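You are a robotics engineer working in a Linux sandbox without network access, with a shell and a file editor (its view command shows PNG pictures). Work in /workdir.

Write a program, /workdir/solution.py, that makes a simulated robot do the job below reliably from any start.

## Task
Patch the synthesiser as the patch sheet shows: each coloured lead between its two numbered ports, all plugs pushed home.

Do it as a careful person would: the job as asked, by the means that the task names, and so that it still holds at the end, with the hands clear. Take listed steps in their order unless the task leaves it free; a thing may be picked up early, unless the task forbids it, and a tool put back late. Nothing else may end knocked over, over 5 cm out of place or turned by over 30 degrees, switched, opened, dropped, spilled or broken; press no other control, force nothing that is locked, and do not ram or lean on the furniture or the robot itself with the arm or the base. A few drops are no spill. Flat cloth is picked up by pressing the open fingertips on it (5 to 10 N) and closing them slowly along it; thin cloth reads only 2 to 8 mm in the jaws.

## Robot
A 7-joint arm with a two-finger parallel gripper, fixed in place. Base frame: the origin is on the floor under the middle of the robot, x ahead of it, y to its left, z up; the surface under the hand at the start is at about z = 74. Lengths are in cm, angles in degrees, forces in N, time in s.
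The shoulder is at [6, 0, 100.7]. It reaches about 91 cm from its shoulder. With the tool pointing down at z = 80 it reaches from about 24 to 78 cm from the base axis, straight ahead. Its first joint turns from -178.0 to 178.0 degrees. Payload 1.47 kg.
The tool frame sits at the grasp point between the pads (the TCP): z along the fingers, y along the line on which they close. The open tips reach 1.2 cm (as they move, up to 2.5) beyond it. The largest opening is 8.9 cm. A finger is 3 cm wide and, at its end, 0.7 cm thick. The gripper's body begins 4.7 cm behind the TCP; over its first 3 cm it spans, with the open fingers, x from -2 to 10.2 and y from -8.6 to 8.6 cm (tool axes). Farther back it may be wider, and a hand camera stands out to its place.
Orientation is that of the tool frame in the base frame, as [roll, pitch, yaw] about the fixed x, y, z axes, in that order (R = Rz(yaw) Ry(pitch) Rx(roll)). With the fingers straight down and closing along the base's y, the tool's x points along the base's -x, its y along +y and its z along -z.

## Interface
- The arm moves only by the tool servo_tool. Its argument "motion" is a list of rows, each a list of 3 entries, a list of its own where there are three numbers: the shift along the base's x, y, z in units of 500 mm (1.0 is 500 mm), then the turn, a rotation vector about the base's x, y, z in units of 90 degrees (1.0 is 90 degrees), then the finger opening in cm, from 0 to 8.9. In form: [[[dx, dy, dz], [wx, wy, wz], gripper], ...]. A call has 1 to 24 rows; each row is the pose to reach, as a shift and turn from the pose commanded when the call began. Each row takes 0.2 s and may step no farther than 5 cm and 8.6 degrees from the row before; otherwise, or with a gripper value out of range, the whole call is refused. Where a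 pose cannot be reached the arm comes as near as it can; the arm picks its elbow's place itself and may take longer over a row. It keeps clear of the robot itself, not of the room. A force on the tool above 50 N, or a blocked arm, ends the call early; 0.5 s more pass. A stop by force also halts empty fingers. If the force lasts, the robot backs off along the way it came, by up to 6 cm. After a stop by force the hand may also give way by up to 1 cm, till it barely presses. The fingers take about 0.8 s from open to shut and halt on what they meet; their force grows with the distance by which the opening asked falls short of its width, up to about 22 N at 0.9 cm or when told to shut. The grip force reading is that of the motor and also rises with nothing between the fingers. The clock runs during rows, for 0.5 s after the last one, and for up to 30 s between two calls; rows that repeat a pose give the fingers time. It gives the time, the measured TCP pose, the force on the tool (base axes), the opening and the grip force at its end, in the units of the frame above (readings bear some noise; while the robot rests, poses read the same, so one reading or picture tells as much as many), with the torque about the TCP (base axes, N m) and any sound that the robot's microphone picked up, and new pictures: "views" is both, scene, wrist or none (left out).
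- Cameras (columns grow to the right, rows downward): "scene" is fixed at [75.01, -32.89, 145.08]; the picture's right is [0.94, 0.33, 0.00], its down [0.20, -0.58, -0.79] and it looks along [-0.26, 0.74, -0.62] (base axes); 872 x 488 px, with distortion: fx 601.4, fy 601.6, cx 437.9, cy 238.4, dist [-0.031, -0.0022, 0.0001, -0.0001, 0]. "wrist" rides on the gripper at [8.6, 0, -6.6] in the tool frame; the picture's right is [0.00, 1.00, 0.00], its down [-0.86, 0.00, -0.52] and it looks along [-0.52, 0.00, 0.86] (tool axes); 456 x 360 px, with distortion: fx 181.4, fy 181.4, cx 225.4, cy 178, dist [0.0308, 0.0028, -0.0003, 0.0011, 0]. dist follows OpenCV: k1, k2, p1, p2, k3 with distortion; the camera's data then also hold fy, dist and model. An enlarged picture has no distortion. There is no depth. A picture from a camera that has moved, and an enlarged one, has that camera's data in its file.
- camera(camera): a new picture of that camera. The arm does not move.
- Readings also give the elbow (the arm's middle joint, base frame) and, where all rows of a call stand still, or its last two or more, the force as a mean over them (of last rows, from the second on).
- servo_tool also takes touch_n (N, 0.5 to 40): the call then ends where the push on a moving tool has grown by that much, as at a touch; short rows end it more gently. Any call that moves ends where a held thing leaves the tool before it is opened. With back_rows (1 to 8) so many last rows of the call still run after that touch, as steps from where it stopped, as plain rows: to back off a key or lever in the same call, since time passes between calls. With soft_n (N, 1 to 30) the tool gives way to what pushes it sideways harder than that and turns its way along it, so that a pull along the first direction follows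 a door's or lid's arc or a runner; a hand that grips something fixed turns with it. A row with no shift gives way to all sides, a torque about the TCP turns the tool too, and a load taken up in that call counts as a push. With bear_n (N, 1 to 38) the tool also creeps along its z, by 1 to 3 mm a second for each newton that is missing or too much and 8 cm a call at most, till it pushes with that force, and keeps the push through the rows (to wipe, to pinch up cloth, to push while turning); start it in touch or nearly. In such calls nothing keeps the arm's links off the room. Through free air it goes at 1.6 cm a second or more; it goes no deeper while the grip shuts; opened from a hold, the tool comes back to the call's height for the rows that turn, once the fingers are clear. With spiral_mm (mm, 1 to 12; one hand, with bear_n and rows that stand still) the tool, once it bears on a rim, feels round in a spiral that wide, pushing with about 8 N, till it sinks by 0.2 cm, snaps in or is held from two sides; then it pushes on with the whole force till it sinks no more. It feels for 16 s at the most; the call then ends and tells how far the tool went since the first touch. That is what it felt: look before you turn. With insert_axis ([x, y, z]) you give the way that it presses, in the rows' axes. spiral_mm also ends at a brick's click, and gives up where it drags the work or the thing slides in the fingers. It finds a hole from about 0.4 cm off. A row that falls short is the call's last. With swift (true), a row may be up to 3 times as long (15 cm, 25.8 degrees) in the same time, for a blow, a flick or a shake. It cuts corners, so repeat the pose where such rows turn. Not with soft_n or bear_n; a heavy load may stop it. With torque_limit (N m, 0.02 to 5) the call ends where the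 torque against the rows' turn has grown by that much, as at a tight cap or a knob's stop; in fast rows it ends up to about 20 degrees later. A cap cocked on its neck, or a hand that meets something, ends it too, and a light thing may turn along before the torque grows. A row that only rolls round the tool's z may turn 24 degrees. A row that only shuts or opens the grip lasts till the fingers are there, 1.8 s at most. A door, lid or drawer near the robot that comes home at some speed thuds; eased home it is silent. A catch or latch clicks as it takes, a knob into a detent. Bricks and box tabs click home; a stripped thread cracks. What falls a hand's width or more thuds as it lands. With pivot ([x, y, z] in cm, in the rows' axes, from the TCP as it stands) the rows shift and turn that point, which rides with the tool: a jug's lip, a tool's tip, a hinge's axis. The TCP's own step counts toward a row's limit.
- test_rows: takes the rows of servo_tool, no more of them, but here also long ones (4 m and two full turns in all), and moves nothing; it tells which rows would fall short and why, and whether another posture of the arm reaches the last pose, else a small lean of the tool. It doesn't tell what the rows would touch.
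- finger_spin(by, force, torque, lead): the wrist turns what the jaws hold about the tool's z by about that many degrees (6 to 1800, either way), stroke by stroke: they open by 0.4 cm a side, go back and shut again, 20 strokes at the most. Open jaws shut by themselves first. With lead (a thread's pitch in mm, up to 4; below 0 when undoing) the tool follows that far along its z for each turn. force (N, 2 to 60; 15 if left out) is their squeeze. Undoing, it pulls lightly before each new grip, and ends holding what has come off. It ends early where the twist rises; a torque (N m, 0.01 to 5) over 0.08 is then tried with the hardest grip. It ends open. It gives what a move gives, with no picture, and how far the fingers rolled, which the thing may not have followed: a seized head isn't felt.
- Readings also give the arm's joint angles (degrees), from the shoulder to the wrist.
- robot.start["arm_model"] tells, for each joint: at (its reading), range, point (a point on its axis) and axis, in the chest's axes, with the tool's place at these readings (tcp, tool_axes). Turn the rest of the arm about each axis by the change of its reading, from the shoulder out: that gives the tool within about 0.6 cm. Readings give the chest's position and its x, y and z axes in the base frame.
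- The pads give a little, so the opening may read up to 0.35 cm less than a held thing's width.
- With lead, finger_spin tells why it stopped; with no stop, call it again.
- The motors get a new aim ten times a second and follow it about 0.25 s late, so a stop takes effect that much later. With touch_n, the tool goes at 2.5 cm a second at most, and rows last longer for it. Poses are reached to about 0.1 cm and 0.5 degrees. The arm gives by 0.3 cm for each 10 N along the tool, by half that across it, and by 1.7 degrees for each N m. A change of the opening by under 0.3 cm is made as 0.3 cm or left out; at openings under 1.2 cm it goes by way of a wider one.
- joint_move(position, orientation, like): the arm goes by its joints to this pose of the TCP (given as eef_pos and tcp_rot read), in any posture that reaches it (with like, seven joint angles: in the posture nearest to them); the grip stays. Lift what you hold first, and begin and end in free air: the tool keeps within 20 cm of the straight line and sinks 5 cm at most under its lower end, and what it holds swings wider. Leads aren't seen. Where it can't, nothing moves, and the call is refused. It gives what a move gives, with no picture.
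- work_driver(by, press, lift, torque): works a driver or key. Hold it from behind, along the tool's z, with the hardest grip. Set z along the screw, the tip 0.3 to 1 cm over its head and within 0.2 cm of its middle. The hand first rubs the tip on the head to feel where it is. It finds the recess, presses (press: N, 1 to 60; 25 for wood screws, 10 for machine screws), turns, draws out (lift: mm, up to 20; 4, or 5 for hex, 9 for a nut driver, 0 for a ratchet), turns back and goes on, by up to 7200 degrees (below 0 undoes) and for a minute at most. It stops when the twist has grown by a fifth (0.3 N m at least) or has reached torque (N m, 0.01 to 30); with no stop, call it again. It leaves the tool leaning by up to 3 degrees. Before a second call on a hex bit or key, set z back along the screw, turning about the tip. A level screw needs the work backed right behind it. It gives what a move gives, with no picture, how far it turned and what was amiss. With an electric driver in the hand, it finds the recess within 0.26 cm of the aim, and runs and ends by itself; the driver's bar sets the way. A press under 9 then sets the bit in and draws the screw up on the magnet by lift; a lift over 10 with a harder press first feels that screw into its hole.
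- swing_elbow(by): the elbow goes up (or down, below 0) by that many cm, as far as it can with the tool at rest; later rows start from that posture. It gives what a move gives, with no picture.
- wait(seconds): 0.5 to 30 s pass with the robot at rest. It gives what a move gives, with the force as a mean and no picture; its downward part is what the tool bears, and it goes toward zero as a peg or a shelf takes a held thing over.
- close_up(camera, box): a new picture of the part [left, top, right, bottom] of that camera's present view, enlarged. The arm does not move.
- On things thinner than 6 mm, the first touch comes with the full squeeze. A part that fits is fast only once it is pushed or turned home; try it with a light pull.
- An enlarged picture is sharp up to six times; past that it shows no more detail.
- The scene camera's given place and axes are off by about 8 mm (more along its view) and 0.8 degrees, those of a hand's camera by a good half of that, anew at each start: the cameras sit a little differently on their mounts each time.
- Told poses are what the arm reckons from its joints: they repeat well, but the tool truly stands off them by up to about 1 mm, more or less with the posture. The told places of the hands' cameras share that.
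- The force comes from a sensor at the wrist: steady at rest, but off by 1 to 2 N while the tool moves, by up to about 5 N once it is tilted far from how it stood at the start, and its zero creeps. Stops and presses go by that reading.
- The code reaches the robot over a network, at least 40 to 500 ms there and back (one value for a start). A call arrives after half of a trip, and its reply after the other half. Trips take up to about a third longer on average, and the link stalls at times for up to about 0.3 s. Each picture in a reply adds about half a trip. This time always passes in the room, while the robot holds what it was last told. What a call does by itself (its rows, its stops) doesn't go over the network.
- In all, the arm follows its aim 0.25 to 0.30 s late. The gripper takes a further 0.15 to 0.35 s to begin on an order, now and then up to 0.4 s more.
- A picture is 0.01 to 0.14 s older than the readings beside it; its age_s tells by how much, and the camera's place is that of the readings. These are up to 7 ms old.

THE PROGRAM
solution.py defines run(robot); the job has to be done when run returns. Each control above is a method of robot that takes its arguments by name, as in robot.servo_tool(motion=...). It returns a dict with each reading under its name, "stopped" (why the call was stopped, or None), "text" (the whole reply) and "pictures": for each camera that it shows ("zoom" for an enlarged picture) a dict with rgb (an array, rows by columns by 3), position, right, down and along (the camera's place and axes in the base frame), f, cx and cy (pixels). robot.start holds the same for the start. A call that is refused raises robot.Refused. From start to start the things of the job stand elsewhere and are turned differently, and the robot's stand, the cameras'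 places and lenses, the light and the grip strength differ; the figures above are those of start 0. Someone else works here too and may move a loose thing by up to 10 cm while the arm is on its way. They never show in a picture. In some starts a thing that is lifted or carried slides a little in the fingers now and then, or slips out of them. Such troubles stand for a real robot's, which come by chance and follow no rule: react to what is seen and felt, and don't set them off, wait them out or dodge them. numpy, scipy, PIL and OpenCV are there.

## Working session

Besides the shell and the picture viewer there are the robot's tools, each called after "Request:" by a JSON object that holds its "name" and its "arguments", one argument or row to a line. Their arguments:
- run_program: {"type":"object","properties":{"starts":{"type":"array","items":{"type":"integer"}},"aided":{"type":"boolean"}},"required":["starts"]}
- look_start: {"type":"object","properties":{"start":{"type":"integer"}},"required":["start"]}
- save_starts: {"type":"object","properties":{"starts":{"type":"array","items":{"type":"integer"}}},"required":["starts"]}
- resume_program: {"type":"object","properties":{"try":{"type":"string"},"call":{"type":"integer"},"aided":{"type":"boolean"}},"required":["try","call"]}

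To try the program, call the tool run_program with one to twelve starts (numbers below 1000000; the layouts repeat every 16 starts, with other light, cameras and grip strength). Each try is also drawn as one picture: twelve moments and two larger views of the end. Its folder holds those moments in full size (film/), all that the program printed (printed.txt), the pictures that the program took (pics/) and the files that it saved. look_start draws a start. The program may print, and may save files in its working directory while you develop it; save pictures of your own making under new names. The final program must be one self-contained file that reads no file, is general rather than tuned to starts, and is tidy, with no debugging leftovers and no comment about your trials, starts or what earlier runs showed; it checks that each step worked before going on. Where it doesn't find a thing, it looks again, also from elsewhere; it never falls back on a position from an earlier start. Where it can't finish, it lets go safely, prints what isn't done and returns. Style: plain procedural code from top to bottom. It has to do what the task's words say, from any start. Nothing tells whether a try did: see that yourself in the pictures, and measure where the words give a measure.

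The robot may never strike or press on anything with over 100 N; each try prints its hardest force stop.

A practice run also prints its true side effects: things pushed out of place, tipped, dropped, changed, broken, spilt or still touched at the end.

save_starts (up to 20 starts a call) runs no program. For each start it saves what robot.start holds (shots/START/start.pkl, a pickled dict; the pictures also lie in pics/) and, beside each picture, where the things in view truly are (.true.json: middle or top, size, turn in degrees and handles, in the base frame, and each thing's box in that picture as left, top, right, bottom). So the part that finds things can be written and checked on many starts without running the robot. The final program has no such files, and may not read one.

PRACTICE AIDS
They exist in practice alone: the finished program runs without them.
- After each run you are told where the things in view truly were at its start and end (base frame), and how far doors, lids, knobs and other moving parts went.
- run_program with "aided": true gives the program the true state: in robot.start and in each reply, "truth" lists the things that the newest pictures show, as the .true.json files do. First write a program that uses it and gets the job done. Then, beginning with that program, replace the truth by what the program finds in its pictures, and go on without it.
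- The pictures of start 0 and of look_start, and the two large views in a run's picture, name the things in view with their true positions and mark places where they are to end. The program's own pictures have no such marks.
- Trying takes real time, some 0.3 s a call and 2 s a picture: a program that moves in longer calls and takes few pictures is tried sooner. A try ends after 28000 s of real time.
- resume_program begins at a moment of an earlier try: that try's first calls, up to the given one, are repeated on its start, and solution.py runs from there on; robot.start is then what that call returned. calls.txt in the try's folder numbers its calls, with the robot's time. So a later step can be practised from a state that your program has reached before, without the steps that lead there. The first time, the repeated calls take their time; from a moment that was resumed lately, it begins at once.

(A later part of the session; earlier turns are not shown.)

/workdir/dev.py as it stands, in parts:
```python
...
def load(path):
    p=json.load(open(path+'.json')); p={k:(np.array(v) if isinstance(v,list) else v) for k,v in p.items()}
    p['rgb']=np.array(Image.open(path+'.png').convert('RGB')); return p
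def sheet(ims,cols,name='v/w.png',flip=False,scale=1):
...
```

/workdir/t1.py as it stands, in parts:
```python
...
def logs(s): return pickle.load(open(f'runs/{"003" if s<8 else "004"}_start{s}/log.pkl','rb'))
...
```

```bash
cd /workdir; cat src/10_base.py src/20_arm.py src/40_synth.py src/90_run.py src/dev_log.py dev.py
```

```text
"""Patch the synthesiser as its patch sheet shows. Lengths in cm, angles in degrees, forces in N."""
from types import SimpleNamespace

import cv2
import numpy as np
from scipy.optimize import least_squares
from scipy.spatial.transform import Rotation

UP = np.array([0.0, 0.0, 1.0])
SHOULDER = np.array([6.0, 0.0, 100.7])
TABLE = 74.0
BOARD = TABLE + 0.4

PORTS = 12
PITCH = 3.1
PORT_HEIGHT = 3.6
DISC_RADIUS = 0.56

PIN = 1.4
BARREL = 2.5
RELIEF = 1.1
RADIUS = 0.55

FINGERTIP = 2.5
LEAN = 10.0
OPEN = 8.9
STRADDLE = 2.3
SHUT = 0.0


# ---------------------------------------------------------------- geometry

def ahead(heading):
    return np.array([np.cos(np.radians(heading)), np.sin(np.radians(heading)), 0.0])


def rightward(heading):
    return ahead(heading - 90.0)


def bearing(vector):
    return float(np.degrees(np.arctan2(vector[1], vector[0])))


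def wrap(angle):
    return (angle + 180.0) % 360.0 - 180.0


def at_height(point, z):
    return np.array([point[0], point[1], z])


def hand(heading, lean=LEAN, roll=0.0):
    """Tool orientation: fingers down, leaning towards the heading, the camera behind them."""
    down = Rotation.from_matrix(np.diag([-1.0, 1.0, -1.0]))
    return Rotation.from_euler("ZXY", [heading, roll, -lean], degrees=True) * down


def camera_axes(pic):
    return np.array([pic["right"], pic["down"], pic["along"]], float)


def project(pic, points):
    """Pixels of points given in the base frame; points behind the camera land far outside."""
    q = (np.asarray(points, float) - pic["position"]) @ camera_axes(pic).T
    depth = np.maximum(q[..., 2], 1e-3)
    x, y = np.clip(q[..., 0] / depth, -4, 4), np.clip(q[..., 1] / depth, -4, 4)
    if pic.get("dist") is not None:
        k1, k2, p1, p2, k3 = pic["dist"]
        r2 = np.minimum(x * x + y * y, 4.0)
        radial = 1 + r2 * (k1 + r2 * (k2 + r2 * k3))
        x, y = (x * radial + 2 * p1 * x * y + p2 * (r2 + 2 * x * x),
                y * radial + 2 * p2 * x * y + p1 * (r2 + 2 * y * y))
    return np.stack([pic["cx"] + pic["f"] * x, pic["cy"] + pic.get("fy", pic["f"]) * y], -1)


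def in_view(pic, points, margin=0.0):
    uv = project(pic, points)
    rows, cols = pic["rgb"].shape[:2]
    return np.all((uv >= margin) & (uv <= np.array([cols, rows]) - 1 - margin), axis=-1)


def sample(pic, image, points):
    """Values of an image taken by this camera at a two-dimensional array of points."""
    uv = project(pic, points).astype(np.float32)
    return cv2.remap(image, uv[..., 0], uv[..., 1], cv2.INTER_LINEAR)


def plane(middle, across, down, width, height, cell):
    """A grid of points on a plane, rows by columns by 3."""
    xs = (np.arange(round(width / cell) + 1) - round(width / cell) / 2) * cell
    ys = (np.arange(round(height / cell) + 1) - round(height / cell) / 2) * cell
    return middle + xs[None, :, None] * across + ys[:, None, None] * down


def remounted(pic, mount):
    """The picture with its camera shifted and turned by the error of its mount."""
    axes = camera_axes(pic)
    right, down, along = Rotation.from_rotvec(mount[3:], degrees=True).as_matrix() @ axes
    return dict(pic, position=np.asarray(pic["position"]) + mount[:3] @ axes, right=right, down=down, along=along)


def log_grey(pic):
    return np.log(pic["rgb"].astype(np.float32).mean(2) + 8)


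# ---------------------------------------------------------------- moving and taking pictures

def tool_pose(job):
    return (np.array(job.last["eef_pos"], float),
            Rotation.from_euler("xyz", job.last["tcp_rot"], degrees=True))


def felt_force(job):
    return np.array(job.last.get("mean force", job.last["force"]), float)


def row(shift, turn, grip):
    return [[float(v) / 50 for v in shift], [float(v) / 90 for v in turn], float(grip)]


def servo(job, rows, **options):
    job.last = job.robot.servo_tool(motion=rows, **options)
    job.grip = rows[-1][2]
    trace(job)  #DEV
    return job.last["stopped"] is None


def nudge(job, shift=(0, 0, 0), turn=(0, 0, 0), grip=None, steps=1, rest=1, **options):
    """A short move from the pose last commanded."""
    grip = job.grip if grip is None else grip
    rows = [row(np.multiply(shift, k / steps), np.multiply(turn, k / steps), grip) for k in range(1, steps + 1)]
    return servo(job, rows + rows[-1:] * rest, **options)


def move(job, position, rotation, grip=None, stride=3.5, rest=1, **options):
    """A straight move through free air; tells whether the tool got there."""
    for _ in range(4):
        here, turned = tool_pose(job)
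        shift, turn = position - here, (rotation * turned.inv()).as_rotvec(degrees=True)
        steps = int(max(np.linalg.norm(shift) / stride, np.linalg.norm(turn) / 7.0)) + 1
        part = min(1.0, 20 / steps)
        if not nudge(job, shift * part, turn * part, grip, min(steps, 20), rest, **options):
            return False
        if part == 1.0:
            break
    here, turned = tool_pose(job)
    return np.linalg.norm(here - position) < 0.5 and (rotation * turned.inv()).magnitude() < np.radians(3)


def within_reach(job, poses):
    """Whether the arm, in its present posture, can pass through these poses."""
    here, turned = tool_pose(job)
    rows = [row(p - here, (r * turned.inv()).as_rotvec(degrees=True), job.grip) for p, r in poses]
    text = job.robot.test_rows(motion=rows)["text"]
    if "every row is in reach" not in text: note(job, "reach", text)  #DEV
    return "every row is in reach" in text


def change_posture(job, position, rotation, side):
    """Go by the joints to a pose in free air, with the last joint wound to the given side."""
    like = [bearing(position - SHOULDER), 15.0, 0.0, 105.0, 0.0, 45.0, 165.0 * side]
    try:
        job.last = job.robot.joint_move(position=position.tolist(), like=like,
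                                        orientation=rotation.as_euler("xyz", degrees=True).tolist())
    except job.robot.Refused as why:
        note(job, "refused", why)  #DEV
        return False
    trace(job)  #DEV
    return job.last["stopped"] is None


def wrist_picture(job):
    pic = job.robot.camera(camera="wrist")["pictures"]["wrist"]
    keep(job, pic)  #DEV
    return remounted(pic, job.mount)


def wrist_close_up(job, point, times):
    """An enlarged picture of the hand camera round a point in the base frame."""
    here, turned = tool_pose(job)
    lens = job.lens
    pic = dict(lens, position=here + turned.apply(lens["position"]),
               **{axis: turned.apply(lens[axis]) for axis in ("right", "down", "along")})
    size = np.array(lens["rgb"].shape[1::-1], float)
    corner = np.clip(project(remounted(pic, job.mount), point) - size / times / 2, 0, size - size / times)
    box = [int(round(v)) for v in (*corner, *(corner + size / times))]
    pic = job.robot.close_up(camera="wrist", box=box)["pictures"]["zoom"]
    keep(job, pic)  #DEV
    return remounted(pic, job.mount)


def lens_on_tool(reply):
    """The hand camera's data in the tool frame."""
    pic = reply["pictures"]["wrist"]
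    back = Rotation.from_euler("xyz", reply["tcp_rot"], degrees=True).inv()
    return dict(pic, position=back.apply(np.asarray(pic["position"]) - reply["eef_pos"]),
                **{axis: back.apply(np.array(pic[axis], float)) for axis in ("right", "down", "along")})


# ---------------------------------------------------------------- the synthesiser's row of ports

def port_places(synth):
    """synth is (x, y, z, heading): the middle of the row and the way into the ports. Port 1 comes first."""
    return synth[:3] + ((np.arange(PORTS) - (PORTS - 1) / 2) * PITCH)[:, None] * rightward(synth[3])


def disc_score(face, cell):
    """How much darker each spot of a flattened panel is than its surround on every side."""
    k = int(1.0 / cell)
    y, x = np.mgrid[-k:k + 1, -k:k + 1] * cell
    r, angle = np.hypot(x, y), np.arctan2(y, x)
    masks = [r < 0.45] + [(r > 0.68) & (r < 0.95) & (np.cos(angle - q * np.pi / 4) > 0.9) for q in range(8)]
    means = [cv2.filter2D(face, -1, m.astype(np.float32) / np.float32(m.sum())) for m in masks]
    return np.min(means[1:], axis=0) - means[0]


def search_ports(pic, near, heading, turn=36.0, depth=16.0, aside=18.0):
    """The best row of twelve dark discs round a guessed place, and how many of them show."""
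    grey, cell = log_grey(pic), PITCH / 16
    span = 16 * (PORTS - 1)
    best = (-np.inf, None, 0)
    for h in heading + np.arange(-turn, turn + 1, 2.0):
        for d in np.arange(-depth, depth + 0.1, 0.5):
            grid = plane(at_height(near, TABLE + PORT_HEIGHT) + d * ahead(h), rightward(h), -UP,
                         span * cell + 2 * aside, 3.6, cell)
            score = np.clip(disc_score(sample(pic, grey, grid), cell), -0.1, 0.5)
            width = score.shape[1] - span
            each = np.array([score[5:-5, 16 * k:16 * k + width] for k in range(PORTS)])
            total = each.sum(0)
            j, i = np.unravel_index(total.argmax(), total.shape)
            if total[j, i] > best[0]:
                best = (total[j, i], np.r_[grid[j + 5, i + span // 2], h], int((each[:, j, i] > 0.15).sum()))
    return best[1], best[2]


def sight_port(pic, grey, place, heading, reach):
    """The pixel at the middle of the port's dark disc near a place, or None if it doesn't show."""
    right = rightward(heading)
    if not in_view(pic, place + 0.95 * np.array([right, -right, UP, -UP])).all():
        return None
    grid = plane(place, right, -UP, 2 + 2 * reach, 2 + 2 * reach, 0.05)
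    score = disc_score(sample(pic, grey, grid), 0.05)[20:-20, 20:-20]
    j, i = np.unravel_index(score.argmax(), score.shape)
    if score[j, i] < 0.2 or min(i, j) == 0 or max(i, j) == len(score) - 1:
        return None
    middle = grid[j + 20, i + 20]
    y, x = np.mgrid[-38:39, -38:39] * 0.025
    r = np.hypot(x, y)
    rim = (r > 0.72) & (r < 0.95)
    for _ in range(3):
        patch = sample(pic, grey, plane(middle, right, -UP, 1.9, 1.9, 0.025))
        a, b, c = np.linalg.lstsq(np.c_[np.ones(rim.sum()), x[rim], y[rim]], patch[rim], rcond=None)[0]
        dark = a + b * x + c * y - patch
        weight = np.clip(1.6 * dark / max(np.median(dark[(r > 0.3) & (r < 0.42)]), 0.05) - 0.3, 0, 1)
        weight = np.where(r < 0.35, 1.0, weight) * (r < 0.75)
        middle = middle + (right * (weight * x).sum() - UP * (weight * y).sum()) / weight.sum()
    if abs(np.sqrt(weight.sum() / np.pi) * 0.025 - DISC_RADIUS) > 0.07:
        return None
    return project(pic, middle)


def sight_ports(pic, synth, reach):
    """Indices and pixels of the free ports that show near where they are expected."""
    grey = log_grey(pic)
    seen = [(k, sight_port(pic, grey, place, synth[3], reach)) for k, place in enumerate(port_places(synth))]
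    seen = [(k, uv) for k, uv in seen if uv is not None]
    return np.array([k for k, _ in seen], int), np.array([uv for _, uv in seen]).reshape(-1, 2)


def port_misfit(pic, synth, seen):
    """Distances between sighted and expected ports, as angles of view in milliradians."""
    return ((project(pic, port_places(synth)[seen[0]]) - seen[1]) * 1000 / pic["f"]).ravel()


def fit_synth_and_mount(pics, synth):
    """The synthesiser's place and the error of the camera's mount that fit all these views best."""
    x = np.r_[synth, np.zeros(6)]
    for reach in (1.0, 0.6, 0.4):
        seen = [sight_ports(remounted(pic, x[4:]), x[:4], reach) for pic in pics]

        def misfit(v):
            return np.concatenate([port_misfit(remounted(pic, v[4:]), v[:4], s) for pic, s in zip(pics, seen)]
                                  + [v[4:] * 3.0, [(v[2] - TABLE - PORT_HEIGHT) * 2.0]])

        fit = least_squares(misfit, x, loss="soft_l1", f_scale=1.5)
        x = fit.x
    return x[:4], x[4:], sum(len(s[0]) for s in seen), float(np.median(np.abs(fit.fun)))


def refit_synth(pics, synth, reaches=(0.9, 0.4)):
    """The synthesiser's place on the table from new views, and the ports that showed."""
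    x = synth.copy()
    for reach in reaches:
        seen = [sight_ports(pic, x, reach) for pic in pics]

        def misfit(v):
            now = np.r_[v[:2], synth[2], v[2]]
            return np.concatenate([port_misfit(pic, now, s) for pic, s in zip(pics, seen)]
                                  + [(now - synth) * [1.0, 1.0, 0.0, 0.5]])

        v = least_squares(misfit, x[[0, 1, 3]], loss="soft_l1", f_scale=1.5).x
        x = np.r_[v[:2], synth[2], v[2]]
    good = set()
    for pic, s in zip(pics, seen):
        good |= set(s[0][np.abs(port_misfit(pic, x, s)).reshape(-1, 2).max(1) < 8].tolist())
    return x, good


def survey_synth(job, near, heading):
    """Find the ports, and use them from several sides to learn how the camera sits on the hand."""
    job.mount = np.zeros(6)
    pics = [wrist_picture(job)]
    synth, count = search_ports(pics[0], near, heading)
    if count < PORTS - 2:
        return False
    side = np.sign(job.last["joint angles"][6])
    for back, aside, height, turn, lean, roll in ((11, 0, 14, 0, 48, 0), (7, -5, 8, 0, 20, -12),
                                                  (7, 7, 8, 22, 20, 10), (10, 0, 7, 0, 0, 0)):
        position = synth[:3] - back * ahead(synth[3]) + side * aside * rightward(synth[3]) + height * UP
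        rotation = hand(synth[3] + side * turn, lean, side * roll)
        if within_reach(job, [(position, rotation)]) and move(job, position, rotation, rest=3):
            pics.append(wrist_picture(job))
            pics.append(wrist_close_up(job, synth[:3], 2.0))
    synth, mount, count, misfit = fit_synth_and_mount(pics, synth)
    note(job, "survey", synth, mount, count, misfit)  #DEV
    if len(pics) < 5 or count < 3 * PORTS or misfit > 3.0:
        return False
    job.synth, job.mount = synth, mount
    return True


def truth_plugs(job, colour):
    out = {}
    r = job.robot.camera(camera="scene")["truth"] + job.robot.camera(camera="wrist")["truth"]
    job.truth = r
    for t in r:
        if t["name"] == colour + " synth plug" and t["centre"][2] < 77:
            out[tuple(np.round(t["centre"][:2]))] = t
    lead = [t for t in r if t["name"] == colour + " synth lead"]
    res = []
    for t in out.values():
        c = np.array(t["centre"]); h = t["yaw"] - 90
        if lead and (c - lead[0]["centre"]) @ ahead(h) < 0: h += 180
        res.append((c + 1.1 * ahead(h), wrap(h), t["tilt"]))
    return res


def push_home(job, port, nose, rotation):
    forward, right = ahead(job.synth[3]), rightward(job.synth[3])
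    frame = np.array([forward, right, UP])
    nudge(job, rest=2)
    zero = felt_force(job)

    def state():
        here, turned = tool_pose(job)
        return frame @ (here + turned.apply(nose) - port), frame @ (felt_force(job) - zero), turned
    off, force, turned = state()
    nudge(job, forward * (-off[0] - 0.7), steps=8, rest=0, touch_n=6)
    for k in range(30):
        off, force, turned = state()
        tw = (rotation * turned.inv()).as_rotvec(degrees=True)
        note(job, "push", off, force, frame @ tw, frame @ np.array(job.last["torque"]))
        if -force[0] > 24 or (off[0] > -0.05 and -force[0] > 15): break
        if k in (0, ) or (-force[0] > 10 and k % 3 == 0): wrist_close_up(job, port, 6)
        d = forward * 0.13 + 0.03 * (force[1] * right + force[2] * UP)
        nudge(job, d, 0.5 * tw, rest=2, pivot=turned.apply(nose).tolist())
    wrist_close_up(job, port, 6)
    for k in range(3):
        off, force, turned = state()
        nudge(job, 0.022 * force @ frame, rest=2)
        note(job, "ease", *state()[:2])
        if np.linalg.norm(state()[1]) < 4: break


def run(robot):
    job = SimpleNamespace(robot=robot, last=robot.start, grip=OPEN, lens=lens_on_tool(robot.start), mount=np.zeros(6), synth=None)
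    pl = np.array([t["centre"] for t in robot.start["truth"] if "plug" in t["name"]])
    c = pl.mean(0); h = bearing(pl[0] - pl[-1]) + 90
    side = 1 if wrap(h - bearing(c - SHOULDER)) > 0 else -1
    change_posture(job, c + 16 * UP - 4 * ahead(h), hand(h, 25), side)
    nudge(job, rest=2)
    if not survey_synth(job, c + 11 * ahead(h), h): return
    patch = dict(white=(10, 11), purple=(6, 12), blue=(2, 5), pink=(7, 9), orange=(4, 8))
    for colour, pair in patch.items():
        todo = list(pair)
        while todo:
            S = job.synth
            move(job, S[:3] - 12 * ahead(S[3]) + 11 * UP, hand(S[3], 10), OPEN, rest=2)
            plugs = truth_plugs(job, colour)
            job.tag = dict(colour=colour)
            pic = wrist_picture(job)
            job.synth, good = refit_synth([pic], job.synth)
            S = job.synth
            note(job, colour, "synth", S, len(good), [(np.round(p[0], 1).tolist(), round(wrap(p[1] - S[3])), p[2]) for p in plugs])
            if not plugs: break
            P = port_places(S); r = rightward(S[3])
            plugs.sort(key=lambda p: p[0] @ r)
            if len(todo) == 2:
                k = -1 if (P[todo[0] - 1] + P[todo[1] - 1]) @ r > (plugs[0][0] + plugs[-1][0]) @ r else 0
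            else: k = 0
            nose, ph, tilt = plugs[k]; n = todo.pop(k)
            job.tag = dict(colour=colour, port=n)
            R = hand(ph)
            g = at_height(nose - 1.9 * ahead(ph) - R.apply([0, 0, FINGERTIP]), BOARD + 2.72)
            move(job, g + 9 * UP + 4 * ahead(ph), R, OPEN, rest=2)
            wrist_close_up(job, nose - 2 * ahead(ph), 2.5)
            move(job, g + 4.5 * UP, R, STRADDLE, rest=2)
            wrist_close_up(job, nose - 2 * ahead(ph), 3)
            move(job, g + 0.8 * UP, R)
            nudge(job, -1.6 * UP, steps=12, rest=0, touch_n=3)
            nudge(job, 0.1 * UP)
            nudge(job, grip=SHUT, rest=4)
            here, turned = tool_pose(job)
            N = turned.inv().apply(nose - here)
            note(job, "grip", job.last["grip_width"], here[2], N)
            job.tag["N"] = N
            wrist_close_up(job, nose, 6)
            move(job, here + 4.4 * UP, R)
            R = hand(S[3]); F = ahead(S[3]); port = P[n - 1]
            t = port - R.apply(N)
            move(job, t - 2.6 * F + 1.8 * UP, R, stride=2.5)
            move(job, t - 2.3 * F, R, rest=2)
            pic = wrist_picture(job); z = wrist_close_up(job, port - 1.2 * F, 6)
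            seen = sight_port(z, log_grey(z), port, S[3], 0.5)
            if seen is not None:
                fit = least_squares(lambda v: project(z, port + v[0] * r + v[1] * UP) - seen, [0, 0]).x
                port = port + fit[0] * r + fit[1] * UP
                note(job, "port fix", fit)
            move(job, port - R.apply(N) - 2.0 * F, R, rest=1)
            push_home(job, port, N, R)
            nudge(job, grip=STRADDLE - 0.2, rest=3)
            wrist_close_up(job, port, 6)
            here, turned = tool_pose(job)
            move(job, here + 3.5 * UP - 0.7 * F, R, rest=2)
            wrist_close_up(job, port, 4)
            move(job, here + 7 * UP - 5 * F, R, OPEN, rest=2)
            wrist_close_up(job, port, 4)
    S = job.synth
    move(job, S[:3] - 12 * ahead(S[3]) + 11 * UP, hand(S[3], 10), OPEN, rest=2)
    truth_plugs(job, "blue")
    wrist_picture(job)
    note(job, [t for t in job.truth if "synthe" in t["name"]][:1])


import pickle as _pickle
_OUT = []
_PICS = []


def _fmt(v):
    if isinstance(v, np.ndarray): return str(np.round(v.astype(float), 2).tolist())
    if isinstance(v, (float, np.floating)): return "%.2f" % v
    return str(v)


def note(job, *a):
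    _OUT.append("%6.1f " % job.last["clock"] + " ".join(_fmt(v) for v in a))


def trace(job):
    r = job.last
    extra = [l for l in r["text"].split("\n") if ":" not in l or l.split(":")[0] not in (
        "clock", "eef_pos", "tcp_rot", "force", "mean force", "torque", "grip_width", "grasp_force", "joint angles", "elbow",
        "joints allow a turn about the tool's z of", "chest position", "chest axes")]
    note(job, "   .", r["eef_pos"], r["tcp_rot"], r["force"], r["grip_width"], "j7", r["joint angles"][6], *extra)


def keep(job, pic):
    import sys
    f = sys._getframe(2)
    _PICS.append(dict(pic=pic, mount=job.mount.copy(), synth=None if job.synth is None else job.synth.copy(),
                      pos=job.last["eef_pos"], rot=job.last["tcp_rot"], by=f.f_code.co_name, clock=job.last["clock"],
                      tag=dict(getattr(job, "tag", {})), truth=getattr(job, "truth", None)))
    note(job, "   pic", len(_PICS) - 1, f.f_code.co_name)


_run = run


def run(robot):
    try:
        _run(robot)
    finally:
        open("out.txt", "w").write("\n".join(_OUT) + "\n")
        _pickle.dump(_PICS, open("pics.pkl", "wb"))
import pickle, json, numpy as np, cv2
from PIL import Image
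from scipy.spatial.transform import Rotation as Rot
def axes(p): return np.array([p['right'],p['down'],p['along']],float)
def proj(p,X):
    X=np.asarray(X,float)
    q=(X-np.asarray(p['position']))@axes(p).T
    x=q[...,0]/q[...,2]; y=q[...,1]/q[...,2]
    if p.get('dist') is not None:
        k1,k2,p1,p2,k3=p['dist']; r2=x*x+y*y
        s=1+r2*(k1+r2*(k2+r2*k3))
        x,y=x*s+2*p1*x*y+p2*(r2+2*x*x), y*s+p1*(r2+2*y*y)+2*p2*x*y
    return np.stack([p['cx']+p['f']*x,p['cy']+p.get('fy',p['f'])*y],-1)
def ray(p,uv):
    uv=np.asarray(uv,float).reshape(-1,1,2)
    K=np.array([[p['f'],0,p['cx']],[0,p.get('fy',p['f']),p['cy']],[0,0,1]])
    n=cv2.undistortPoints(uv,K,np.asarray(p['dist'],float) if p.get('dist') is not None else None).reshape(-1,2)
    d=np.c_[n,np.ones(len(n))]@axes(p)
    return d/np.linalg.norm(d,axis=1,keepdims=True)
def tri(ps,uvs):
    A=np.zeros((3,3));b=np.zeros(3)
    for p,uv in zip(ps,uvs):
        d=ray(p,uv)[0]; M=np.eye(3)-np.outer(d,d); A+=M;b+=M@p['position']
    return np.linalg.solve(A,b)
def onz(p,uv,z):
    d=ray(p,uv); return np.asarray(p['position'])+d*((z-p['position'][2])/d[:,2])[:,None]
def load(path):
    p=json.load(open(path+'.json')); p={k:(np.array(v) if isinstance(v,list) else v) for k,v in p.items()}
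    p['rgb']=np.array(Image.open(path+'.png').convert('RGB')); return p
def sheet(ims,cols,name='v/w.png',flip=False,scale=1):
    ims=[np.ascontiguousarray(i[::-1,::-1] if flip else i) for i in ims]
    ims=[cv2.cvtColor(i,cv2.COLOR_GRAY2RGB) if i.ndim==2 else i for i in ims]
    h=max(i.shape[0] for i in ims); w=max(i.shape[1] for i in ims)
    rows=-(-len(ims)//cols); out=np.zeros((rows*h,cols*w,3),np.uint8)
    for k,i in enumerate(ims): out[k//cols*h:k//cols*h+i.shape[0],k%cols*w:k%cols*w+i.shape[1]]=i
    if scale!=1: out=cv2.resize(out,None,fx=scale,fy=scale,interpolation=cv2.INTER_AREA if scale<1 else cv2.INTER_CUBIC)
    Image.fromarray(out).save(name)
```

```bash
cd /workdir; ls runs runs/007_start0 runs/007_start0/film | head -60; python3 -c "
import pickle
P=pickle.load(open('runs/007_start0/pics.pkl','rb'))
for k,p in enumerate(P): print(k,p['by'],round(p['clock']),p['tag'].get('colour'),p['tag'].get('port'),round(p['pic']['f']),end=' | ')
"
```

```text
runs:
002_start0
003_start0
003_start1
003_start2
003_start3
003_start4
003_start5
003_start6
003_start7
004_start10
004_start11
004_start12
004_start13
004_start14
004_start15
004_start8
004_start9
005_start0
006_start0
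007_start0

runs/007_start0:
calls.txt
film
film.png
out.txt
pics
pics.pkl
printed.txt
solution.py

runs/007_start0/film:
00_0s.png
01_31s.png
02_65s.png
03_98s.png
04_139s.png
05_190s.png
06_253s.png
07_346s.png
08_445s.png
09_504s.png
10_563s.png
11_612s.png
0 survey_synth 7 None None 181 | 1 survey_synth 11 None None 181 | 2 survey_synth 11 None None 368 | 3 survey_synth 14 None None 181 | 4 survey_synth 14 None None 365 | 5 survey_synth 17 None None 181 | 6 survey_synth 17 None None 366 | 7 survey_synth 20 None None 181 | 8 survey_synth 20 None None 367 | 9 run 24 white None 181 | 10 run 28 white 11 456 | 11 run 29 white 11 546 | 12 run 37 white 11 1090 | 13 run 41 white 11 181 | 14 run 41 white 11 1090 | 15 push_home 47 white 11 1090 | 16 push_home 63 white 11 1090 | 17 run 70 white 11 1089 | 18 run 71 white 11 727 | 19 run 73 white 11 727 | 20 run 76 white None 181 | 21 run 79 white 10 456 | 22 run 81 white 10 545 | 23 run 88 white 10 1090 | 24 run 93 white 10 181 | 25 run 93 white 10 1090 | 26 push_home 98 white 10 1092 | 27 push_home 111 white 10 1090 | 28 push_home 115 white 10 1090 | 29 push_home 118 white 10 1090 | 30 run 125 white 10 1090 | 31 run 127 white 10 727 | 32 run 129 white 10 727 | 33 run 131 purple None 181 | 34 run 134 purple 12 458 | 35 run 137 purple 12 545 | 36 run 145 purple 12 1090 | 37 run 151 purple 12 181 | 38 run 151 purple 12 1092 | 39 push_home 157 purple 12 1090 | 40 push_home 173 purple 12 1090 | 41 push_home 176 purple 12 1090 | 42 run 182 purple 12 1089 | 43 run 184 purple 12 727 | 44 run 187 purple 12 727 | 45 run 189 purple None 181 | 46 run 194 purple 6 456 | 47 run 196 purple 6 545 | 48 run 204 purple 6 1090 | 49 run 210 purple 6 181 | 50 run 210 purple 6 1090 | 51 push_home 215 purple 6 1090 | 52 push_home 232 purple 6 1090 | 53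 push_home 236 purple 6 1090 | 54 push_home 240 purple 6 1090 | 55 run 247 purple 6 1090 | 56 run 249 purple 6 727 | 57 run 251 purple 6 727 | 58 run 253 blue None 181 | 59 run 256 blue 2 458 | 60 run 258 blue 2 546 | 61 run 270 blue 2 1090 | 62 run 275 blue 2 181 | 63 run 275 blue 2 1090 | 64 push_home 281 blue 2 1092 | 65 push_home 300 blue 2 1090 | 66 run 305 blue 2 1090 | 67 run 307 blue 2 727 | 68 run 309 blue 2 727 | 69 run 311 blue None 181 | 70 run 314 blue 5 458 | 71 run 317 blue 5 546 | 72 run 324 blue 5 1092 | 73 run 328 blue 5 181 | 74 run 328 blue 5 1090 | 75 push_home 333 blue 5 1092 | 76 push_home 354 blue 5 1090 | 77 run 360 blue 5 1090 | 78 run 362 blue 5 727 | 79 run 364 blue 5 727 | 80 run 366 pink None 181 | 81 run 369 pink 9 458 | 82 run 371 pink 9 546 | 83 run 378 pink 9 1090 | 84 run 383 pink 9 181 | 85 run 383 pink 9 1090 | 86 push_home 388 pink 9 1090 | 87 push_home 409 pink 9 1089 | 88 push_home 410 pink 9 1089 | 89 run 416 pink 9 1090 | 90 run 417 pink 9 727 | 91 run 419 pink 9 727 | 92 run 421 pink None 181 | 93 run 425 pink 7 458 | 94 run 427 pink 7 546 | 95 run 434 pink 7 1090 | 96 run 439 pink 7 181 | 97 run 439 pink 7 1090 | 98 push_home 445 pink 7 1090 | 99 push_home 457 pink 7 1090 | 100 push_home 462 pink 7 1090 | 101 push_home 465 pink 7 1090 | 102 run 471 pink 7 1090 | 103 run 473 pink 7 727 | 104 run 475 pink 7 727 | 105 run 477 orange None 181 | 106 run 480 orange 4 458 | 107 run 483 orange 4 546 | 108 run 490 orange 4 1090 | 109 run 495 orange 4 181 | 110 run 495 orange 4 1090 | 111 push_home 501 orange 4 1090 | 112 push_home 517 orange 4 1090 | 113 push_home 522 orange 4 1090 | 114 run 528 orange 4 1090 | 115 run 530 orange 4 727 | 116 run 532 orange 4 727 | 117 run 534 orange None 181 | 118 run 537 orange 8 458 | 119 run 539 orange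 8 546 | 120 run 546 orange 8 1090 | 121 run 551 orange 8 181 | 122 run 551 orange 8 1090 | 123 push_home 557 orange 8 1090 | 124 push_home 598 orange 8 1090 | 125 run 605 orange 8 1090 | 126 run 606 orange 8 726 | 127 run 608 orange 8 726 | 128 run 610 orange 8 181 | 
```

View /workdir/start0/pics/000_scene.png

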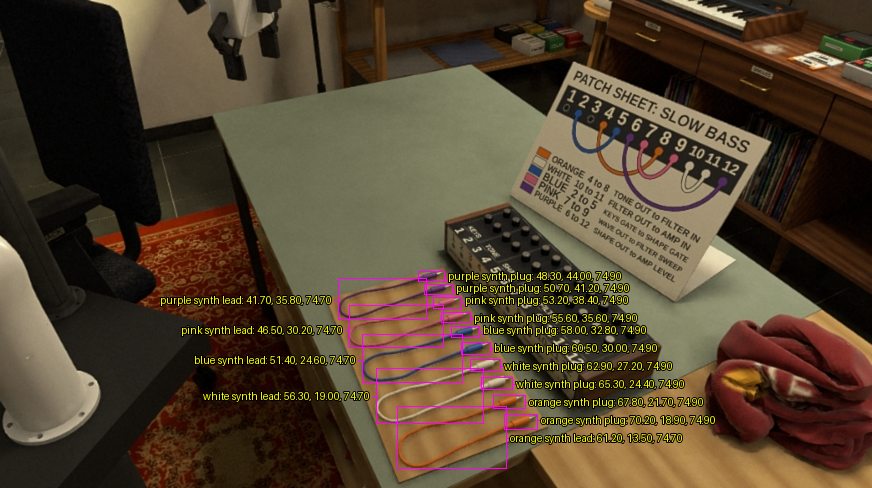

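```bash
cd /workdir; python3 -c "
import pickle,dev
P=pickle.load(open('runs/007_start0/pics.pkl','rb'))
dev.sheet([P[k]['pic']['rgb'] for k in (9,20,33,45,58,69,80,92,105,117,128)],3,flip=True)
"
```

```text
(no output)
```

View /workdir/v/w.png

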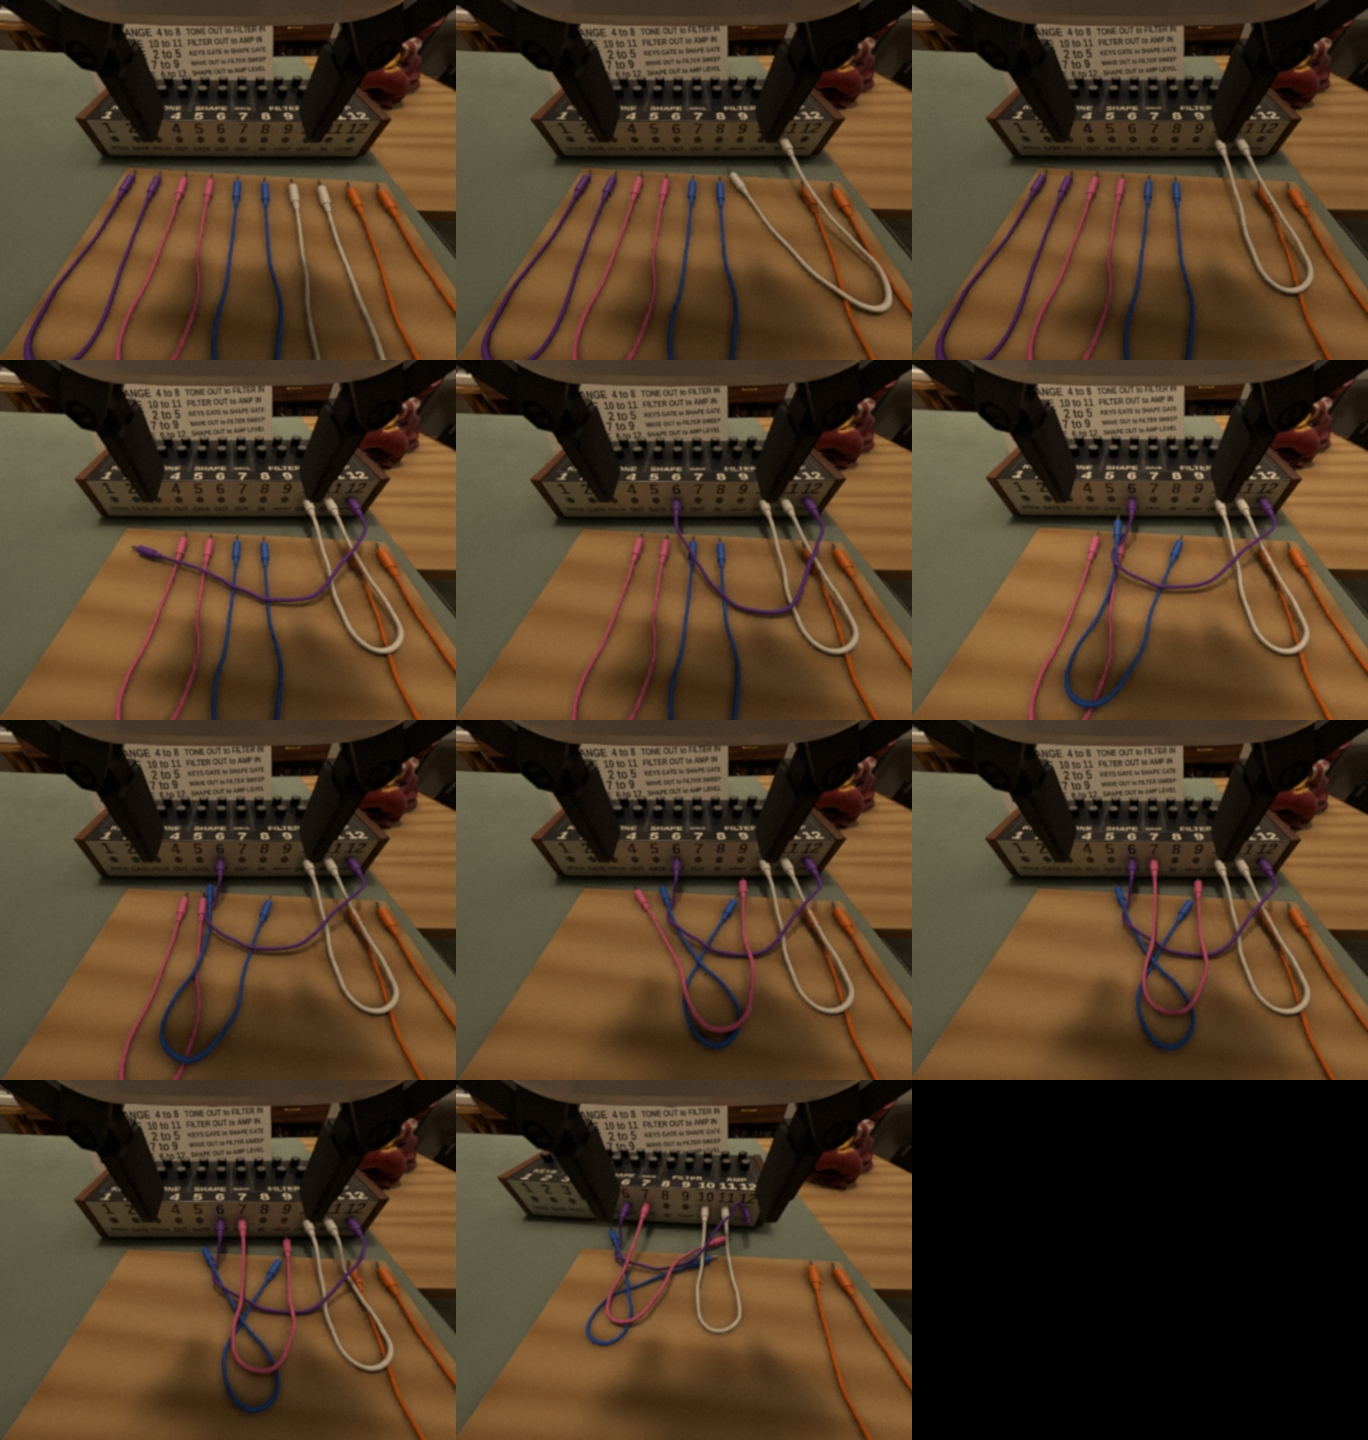

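```bash
cd /workdir; cat t1.py | head -30; cat t4.py; python3 -c "
import dev,t1
ims=[]
for s in range(16):
    L=t1.logs(s); e=L[2]
    if s==0: print(type(e), e.keys() if isinstance(e,dict) else len(e))
"
```

```text
from dev import *
import time
from scipy.optimize import least_squares
PITCH=3.1
def logs(s): return pickle.load(open(f'runs/{"003" if s<8 else "004"}_start{s}/log.pkl','rb'))
def unit(h): h=np.radians(h); return np.array([np.cos(h),np.sin(h),0.]),np.array([np.sin(h),-np.cos(h),0.])
UP=np.array([0,0,1.])
def warp(p,img,o,a,b,w,h,res):
    xs=(np.arange(int(round(w/res))+1))*res-w/2; ys=(np.arange(int(round(h/res))+1))*res-h/2
    X=o+xs[None,:,None]*a+ys[:,None,None]*b
    uv=proj(p,X).astype(np.float32)
    return cv2.remap(img,uv[...,0],uv[...,1],cv2.INTER_LINEAR)
def grey(p): return np.log(p['rgb'].astype(np.float32).mean(2)+8)
def port_score(g,res):
    k=int(1.0/res); y,x=np.mgrid[-k:k+1,-k:k+1]*res; r=np.hypot(x,y); an=np.arctan2(y,x)
    disc=(r<0.45).astype(np.float32); c=cv2.filter2D(g,-1,disc/disc.sum())
    ring=[]
    for q in range(8):
        m=((r>0.68)&(r<0.95)&(np.cos(an-q*np.pi/4)>0.9)).astype(np.float32); ring.append(cv2.filter2D(g,-1,m/m.sum()))
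    return np.min(ring,0)-c
def search(p,c,h0):
    g=grey(p); best=(-9,)
    res=0.2
    for h in h0+np.arange(-30,31,2.):
        f,r=unit(h)
        for d in np.arange(3,24,0.5):
            o=c+d*f; o[2]=77.3
            s=np.clip(port_score(warp(p,g,o,r,-UP,70,4,res),res),-0.1,0.3)
            n=s.shape[1]-176
            t=sum(s[:,16*k:16*k+n] for k in range(12))[5:-5]/12
from t2 import *
R=pickle.load(open('ba.pkl','rb'))
np.set_printoptions(suppress=True,linewidth=200)
names=['orange','white','blue','pink','purple']
A={}
for st in range(16):
    L=logs(st); s,e=R[st]
    th=json.load(open(f'shots/{st}/pics/000_scene.true.json'))['things']
    pl=np.array([t['centre'] for t in th if 'plug' in t['name']]); c=pl.mean(0); v=pl[0]-pl[-1]; h=np.degrees(np.arctan2(v[1],v[0]))+90
    f,r=unit(h)
    for i in (5,8):
        p=fix(L[i]['pictures']['wrist'],e); im=p['rgb'].astype(np.float32)
        def col(X):
            uv=proj(p,np.array(X)[None]).astype(np.float32); ok=(uv[0,:,0]>2)&(uv[0,:,0]<453)&(uv[0,:,1]>2)&(uv[0,:,1]<357)
            q=cv2.remap(im,uv[...,0],uv[...,1],1)[0][ok]+2
            return np.c_[np.log(q[:,0]/q[:,1]),np.log(q[:,2]/q[:,1]),np.log(q.mean(1))]
        d={}
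        d['board']=col([x+1.85*r-k*f-0.55*UP for x in pl[1:] for k in (0,3,6)])
        d['table']=col([c+3.5*f+k*r-0.95*UP for k in range(-15,10,2)])
        for k,n in enumerate(names): d[n]=col([x-0.15*f+j*f for x in pl[2*k:2*k+2] for j in (-0.7,0,0.5)])
        b=np.median(d['board'],0)
        A.setdefault('abs',[]).append(b[None])
        for n in d: A.setdefault(n,[]).append(d[n]-b)
for n,v in A.items():
    v=np.concatenate(v); print(n.ljust(7),*[np.round(np.percentile(v[:,k],[1,10,50,90,99]),2) for k in range(3)])
<class 'dict'> dict_keys(['stopped', 'text', 'clock', 'eef_pos', 'tcp_rot', 'force', 'torque', 'grip_width', 'grasp_force', 'joint angles', 'elbow', "joints allow a turn about the tool's z of", 'chest position', 'chest axes', 'truth', 'pictures'])
```

```bash
cd /workdir; python3 -c "
import dev,t1
dev.sheet([t1.logs(s)[5]['pictures']['wrist']['rgb'] for s in range(16)],4,flip=True,scale=0.85)
dev.sheet([list(t1.logs(s)[1]['pictures'].values())[0]['rgb'] for s in range(16)],4,name='v/w2.png',flip=True,scale=0.85)
"
```

```text
(no output)
```

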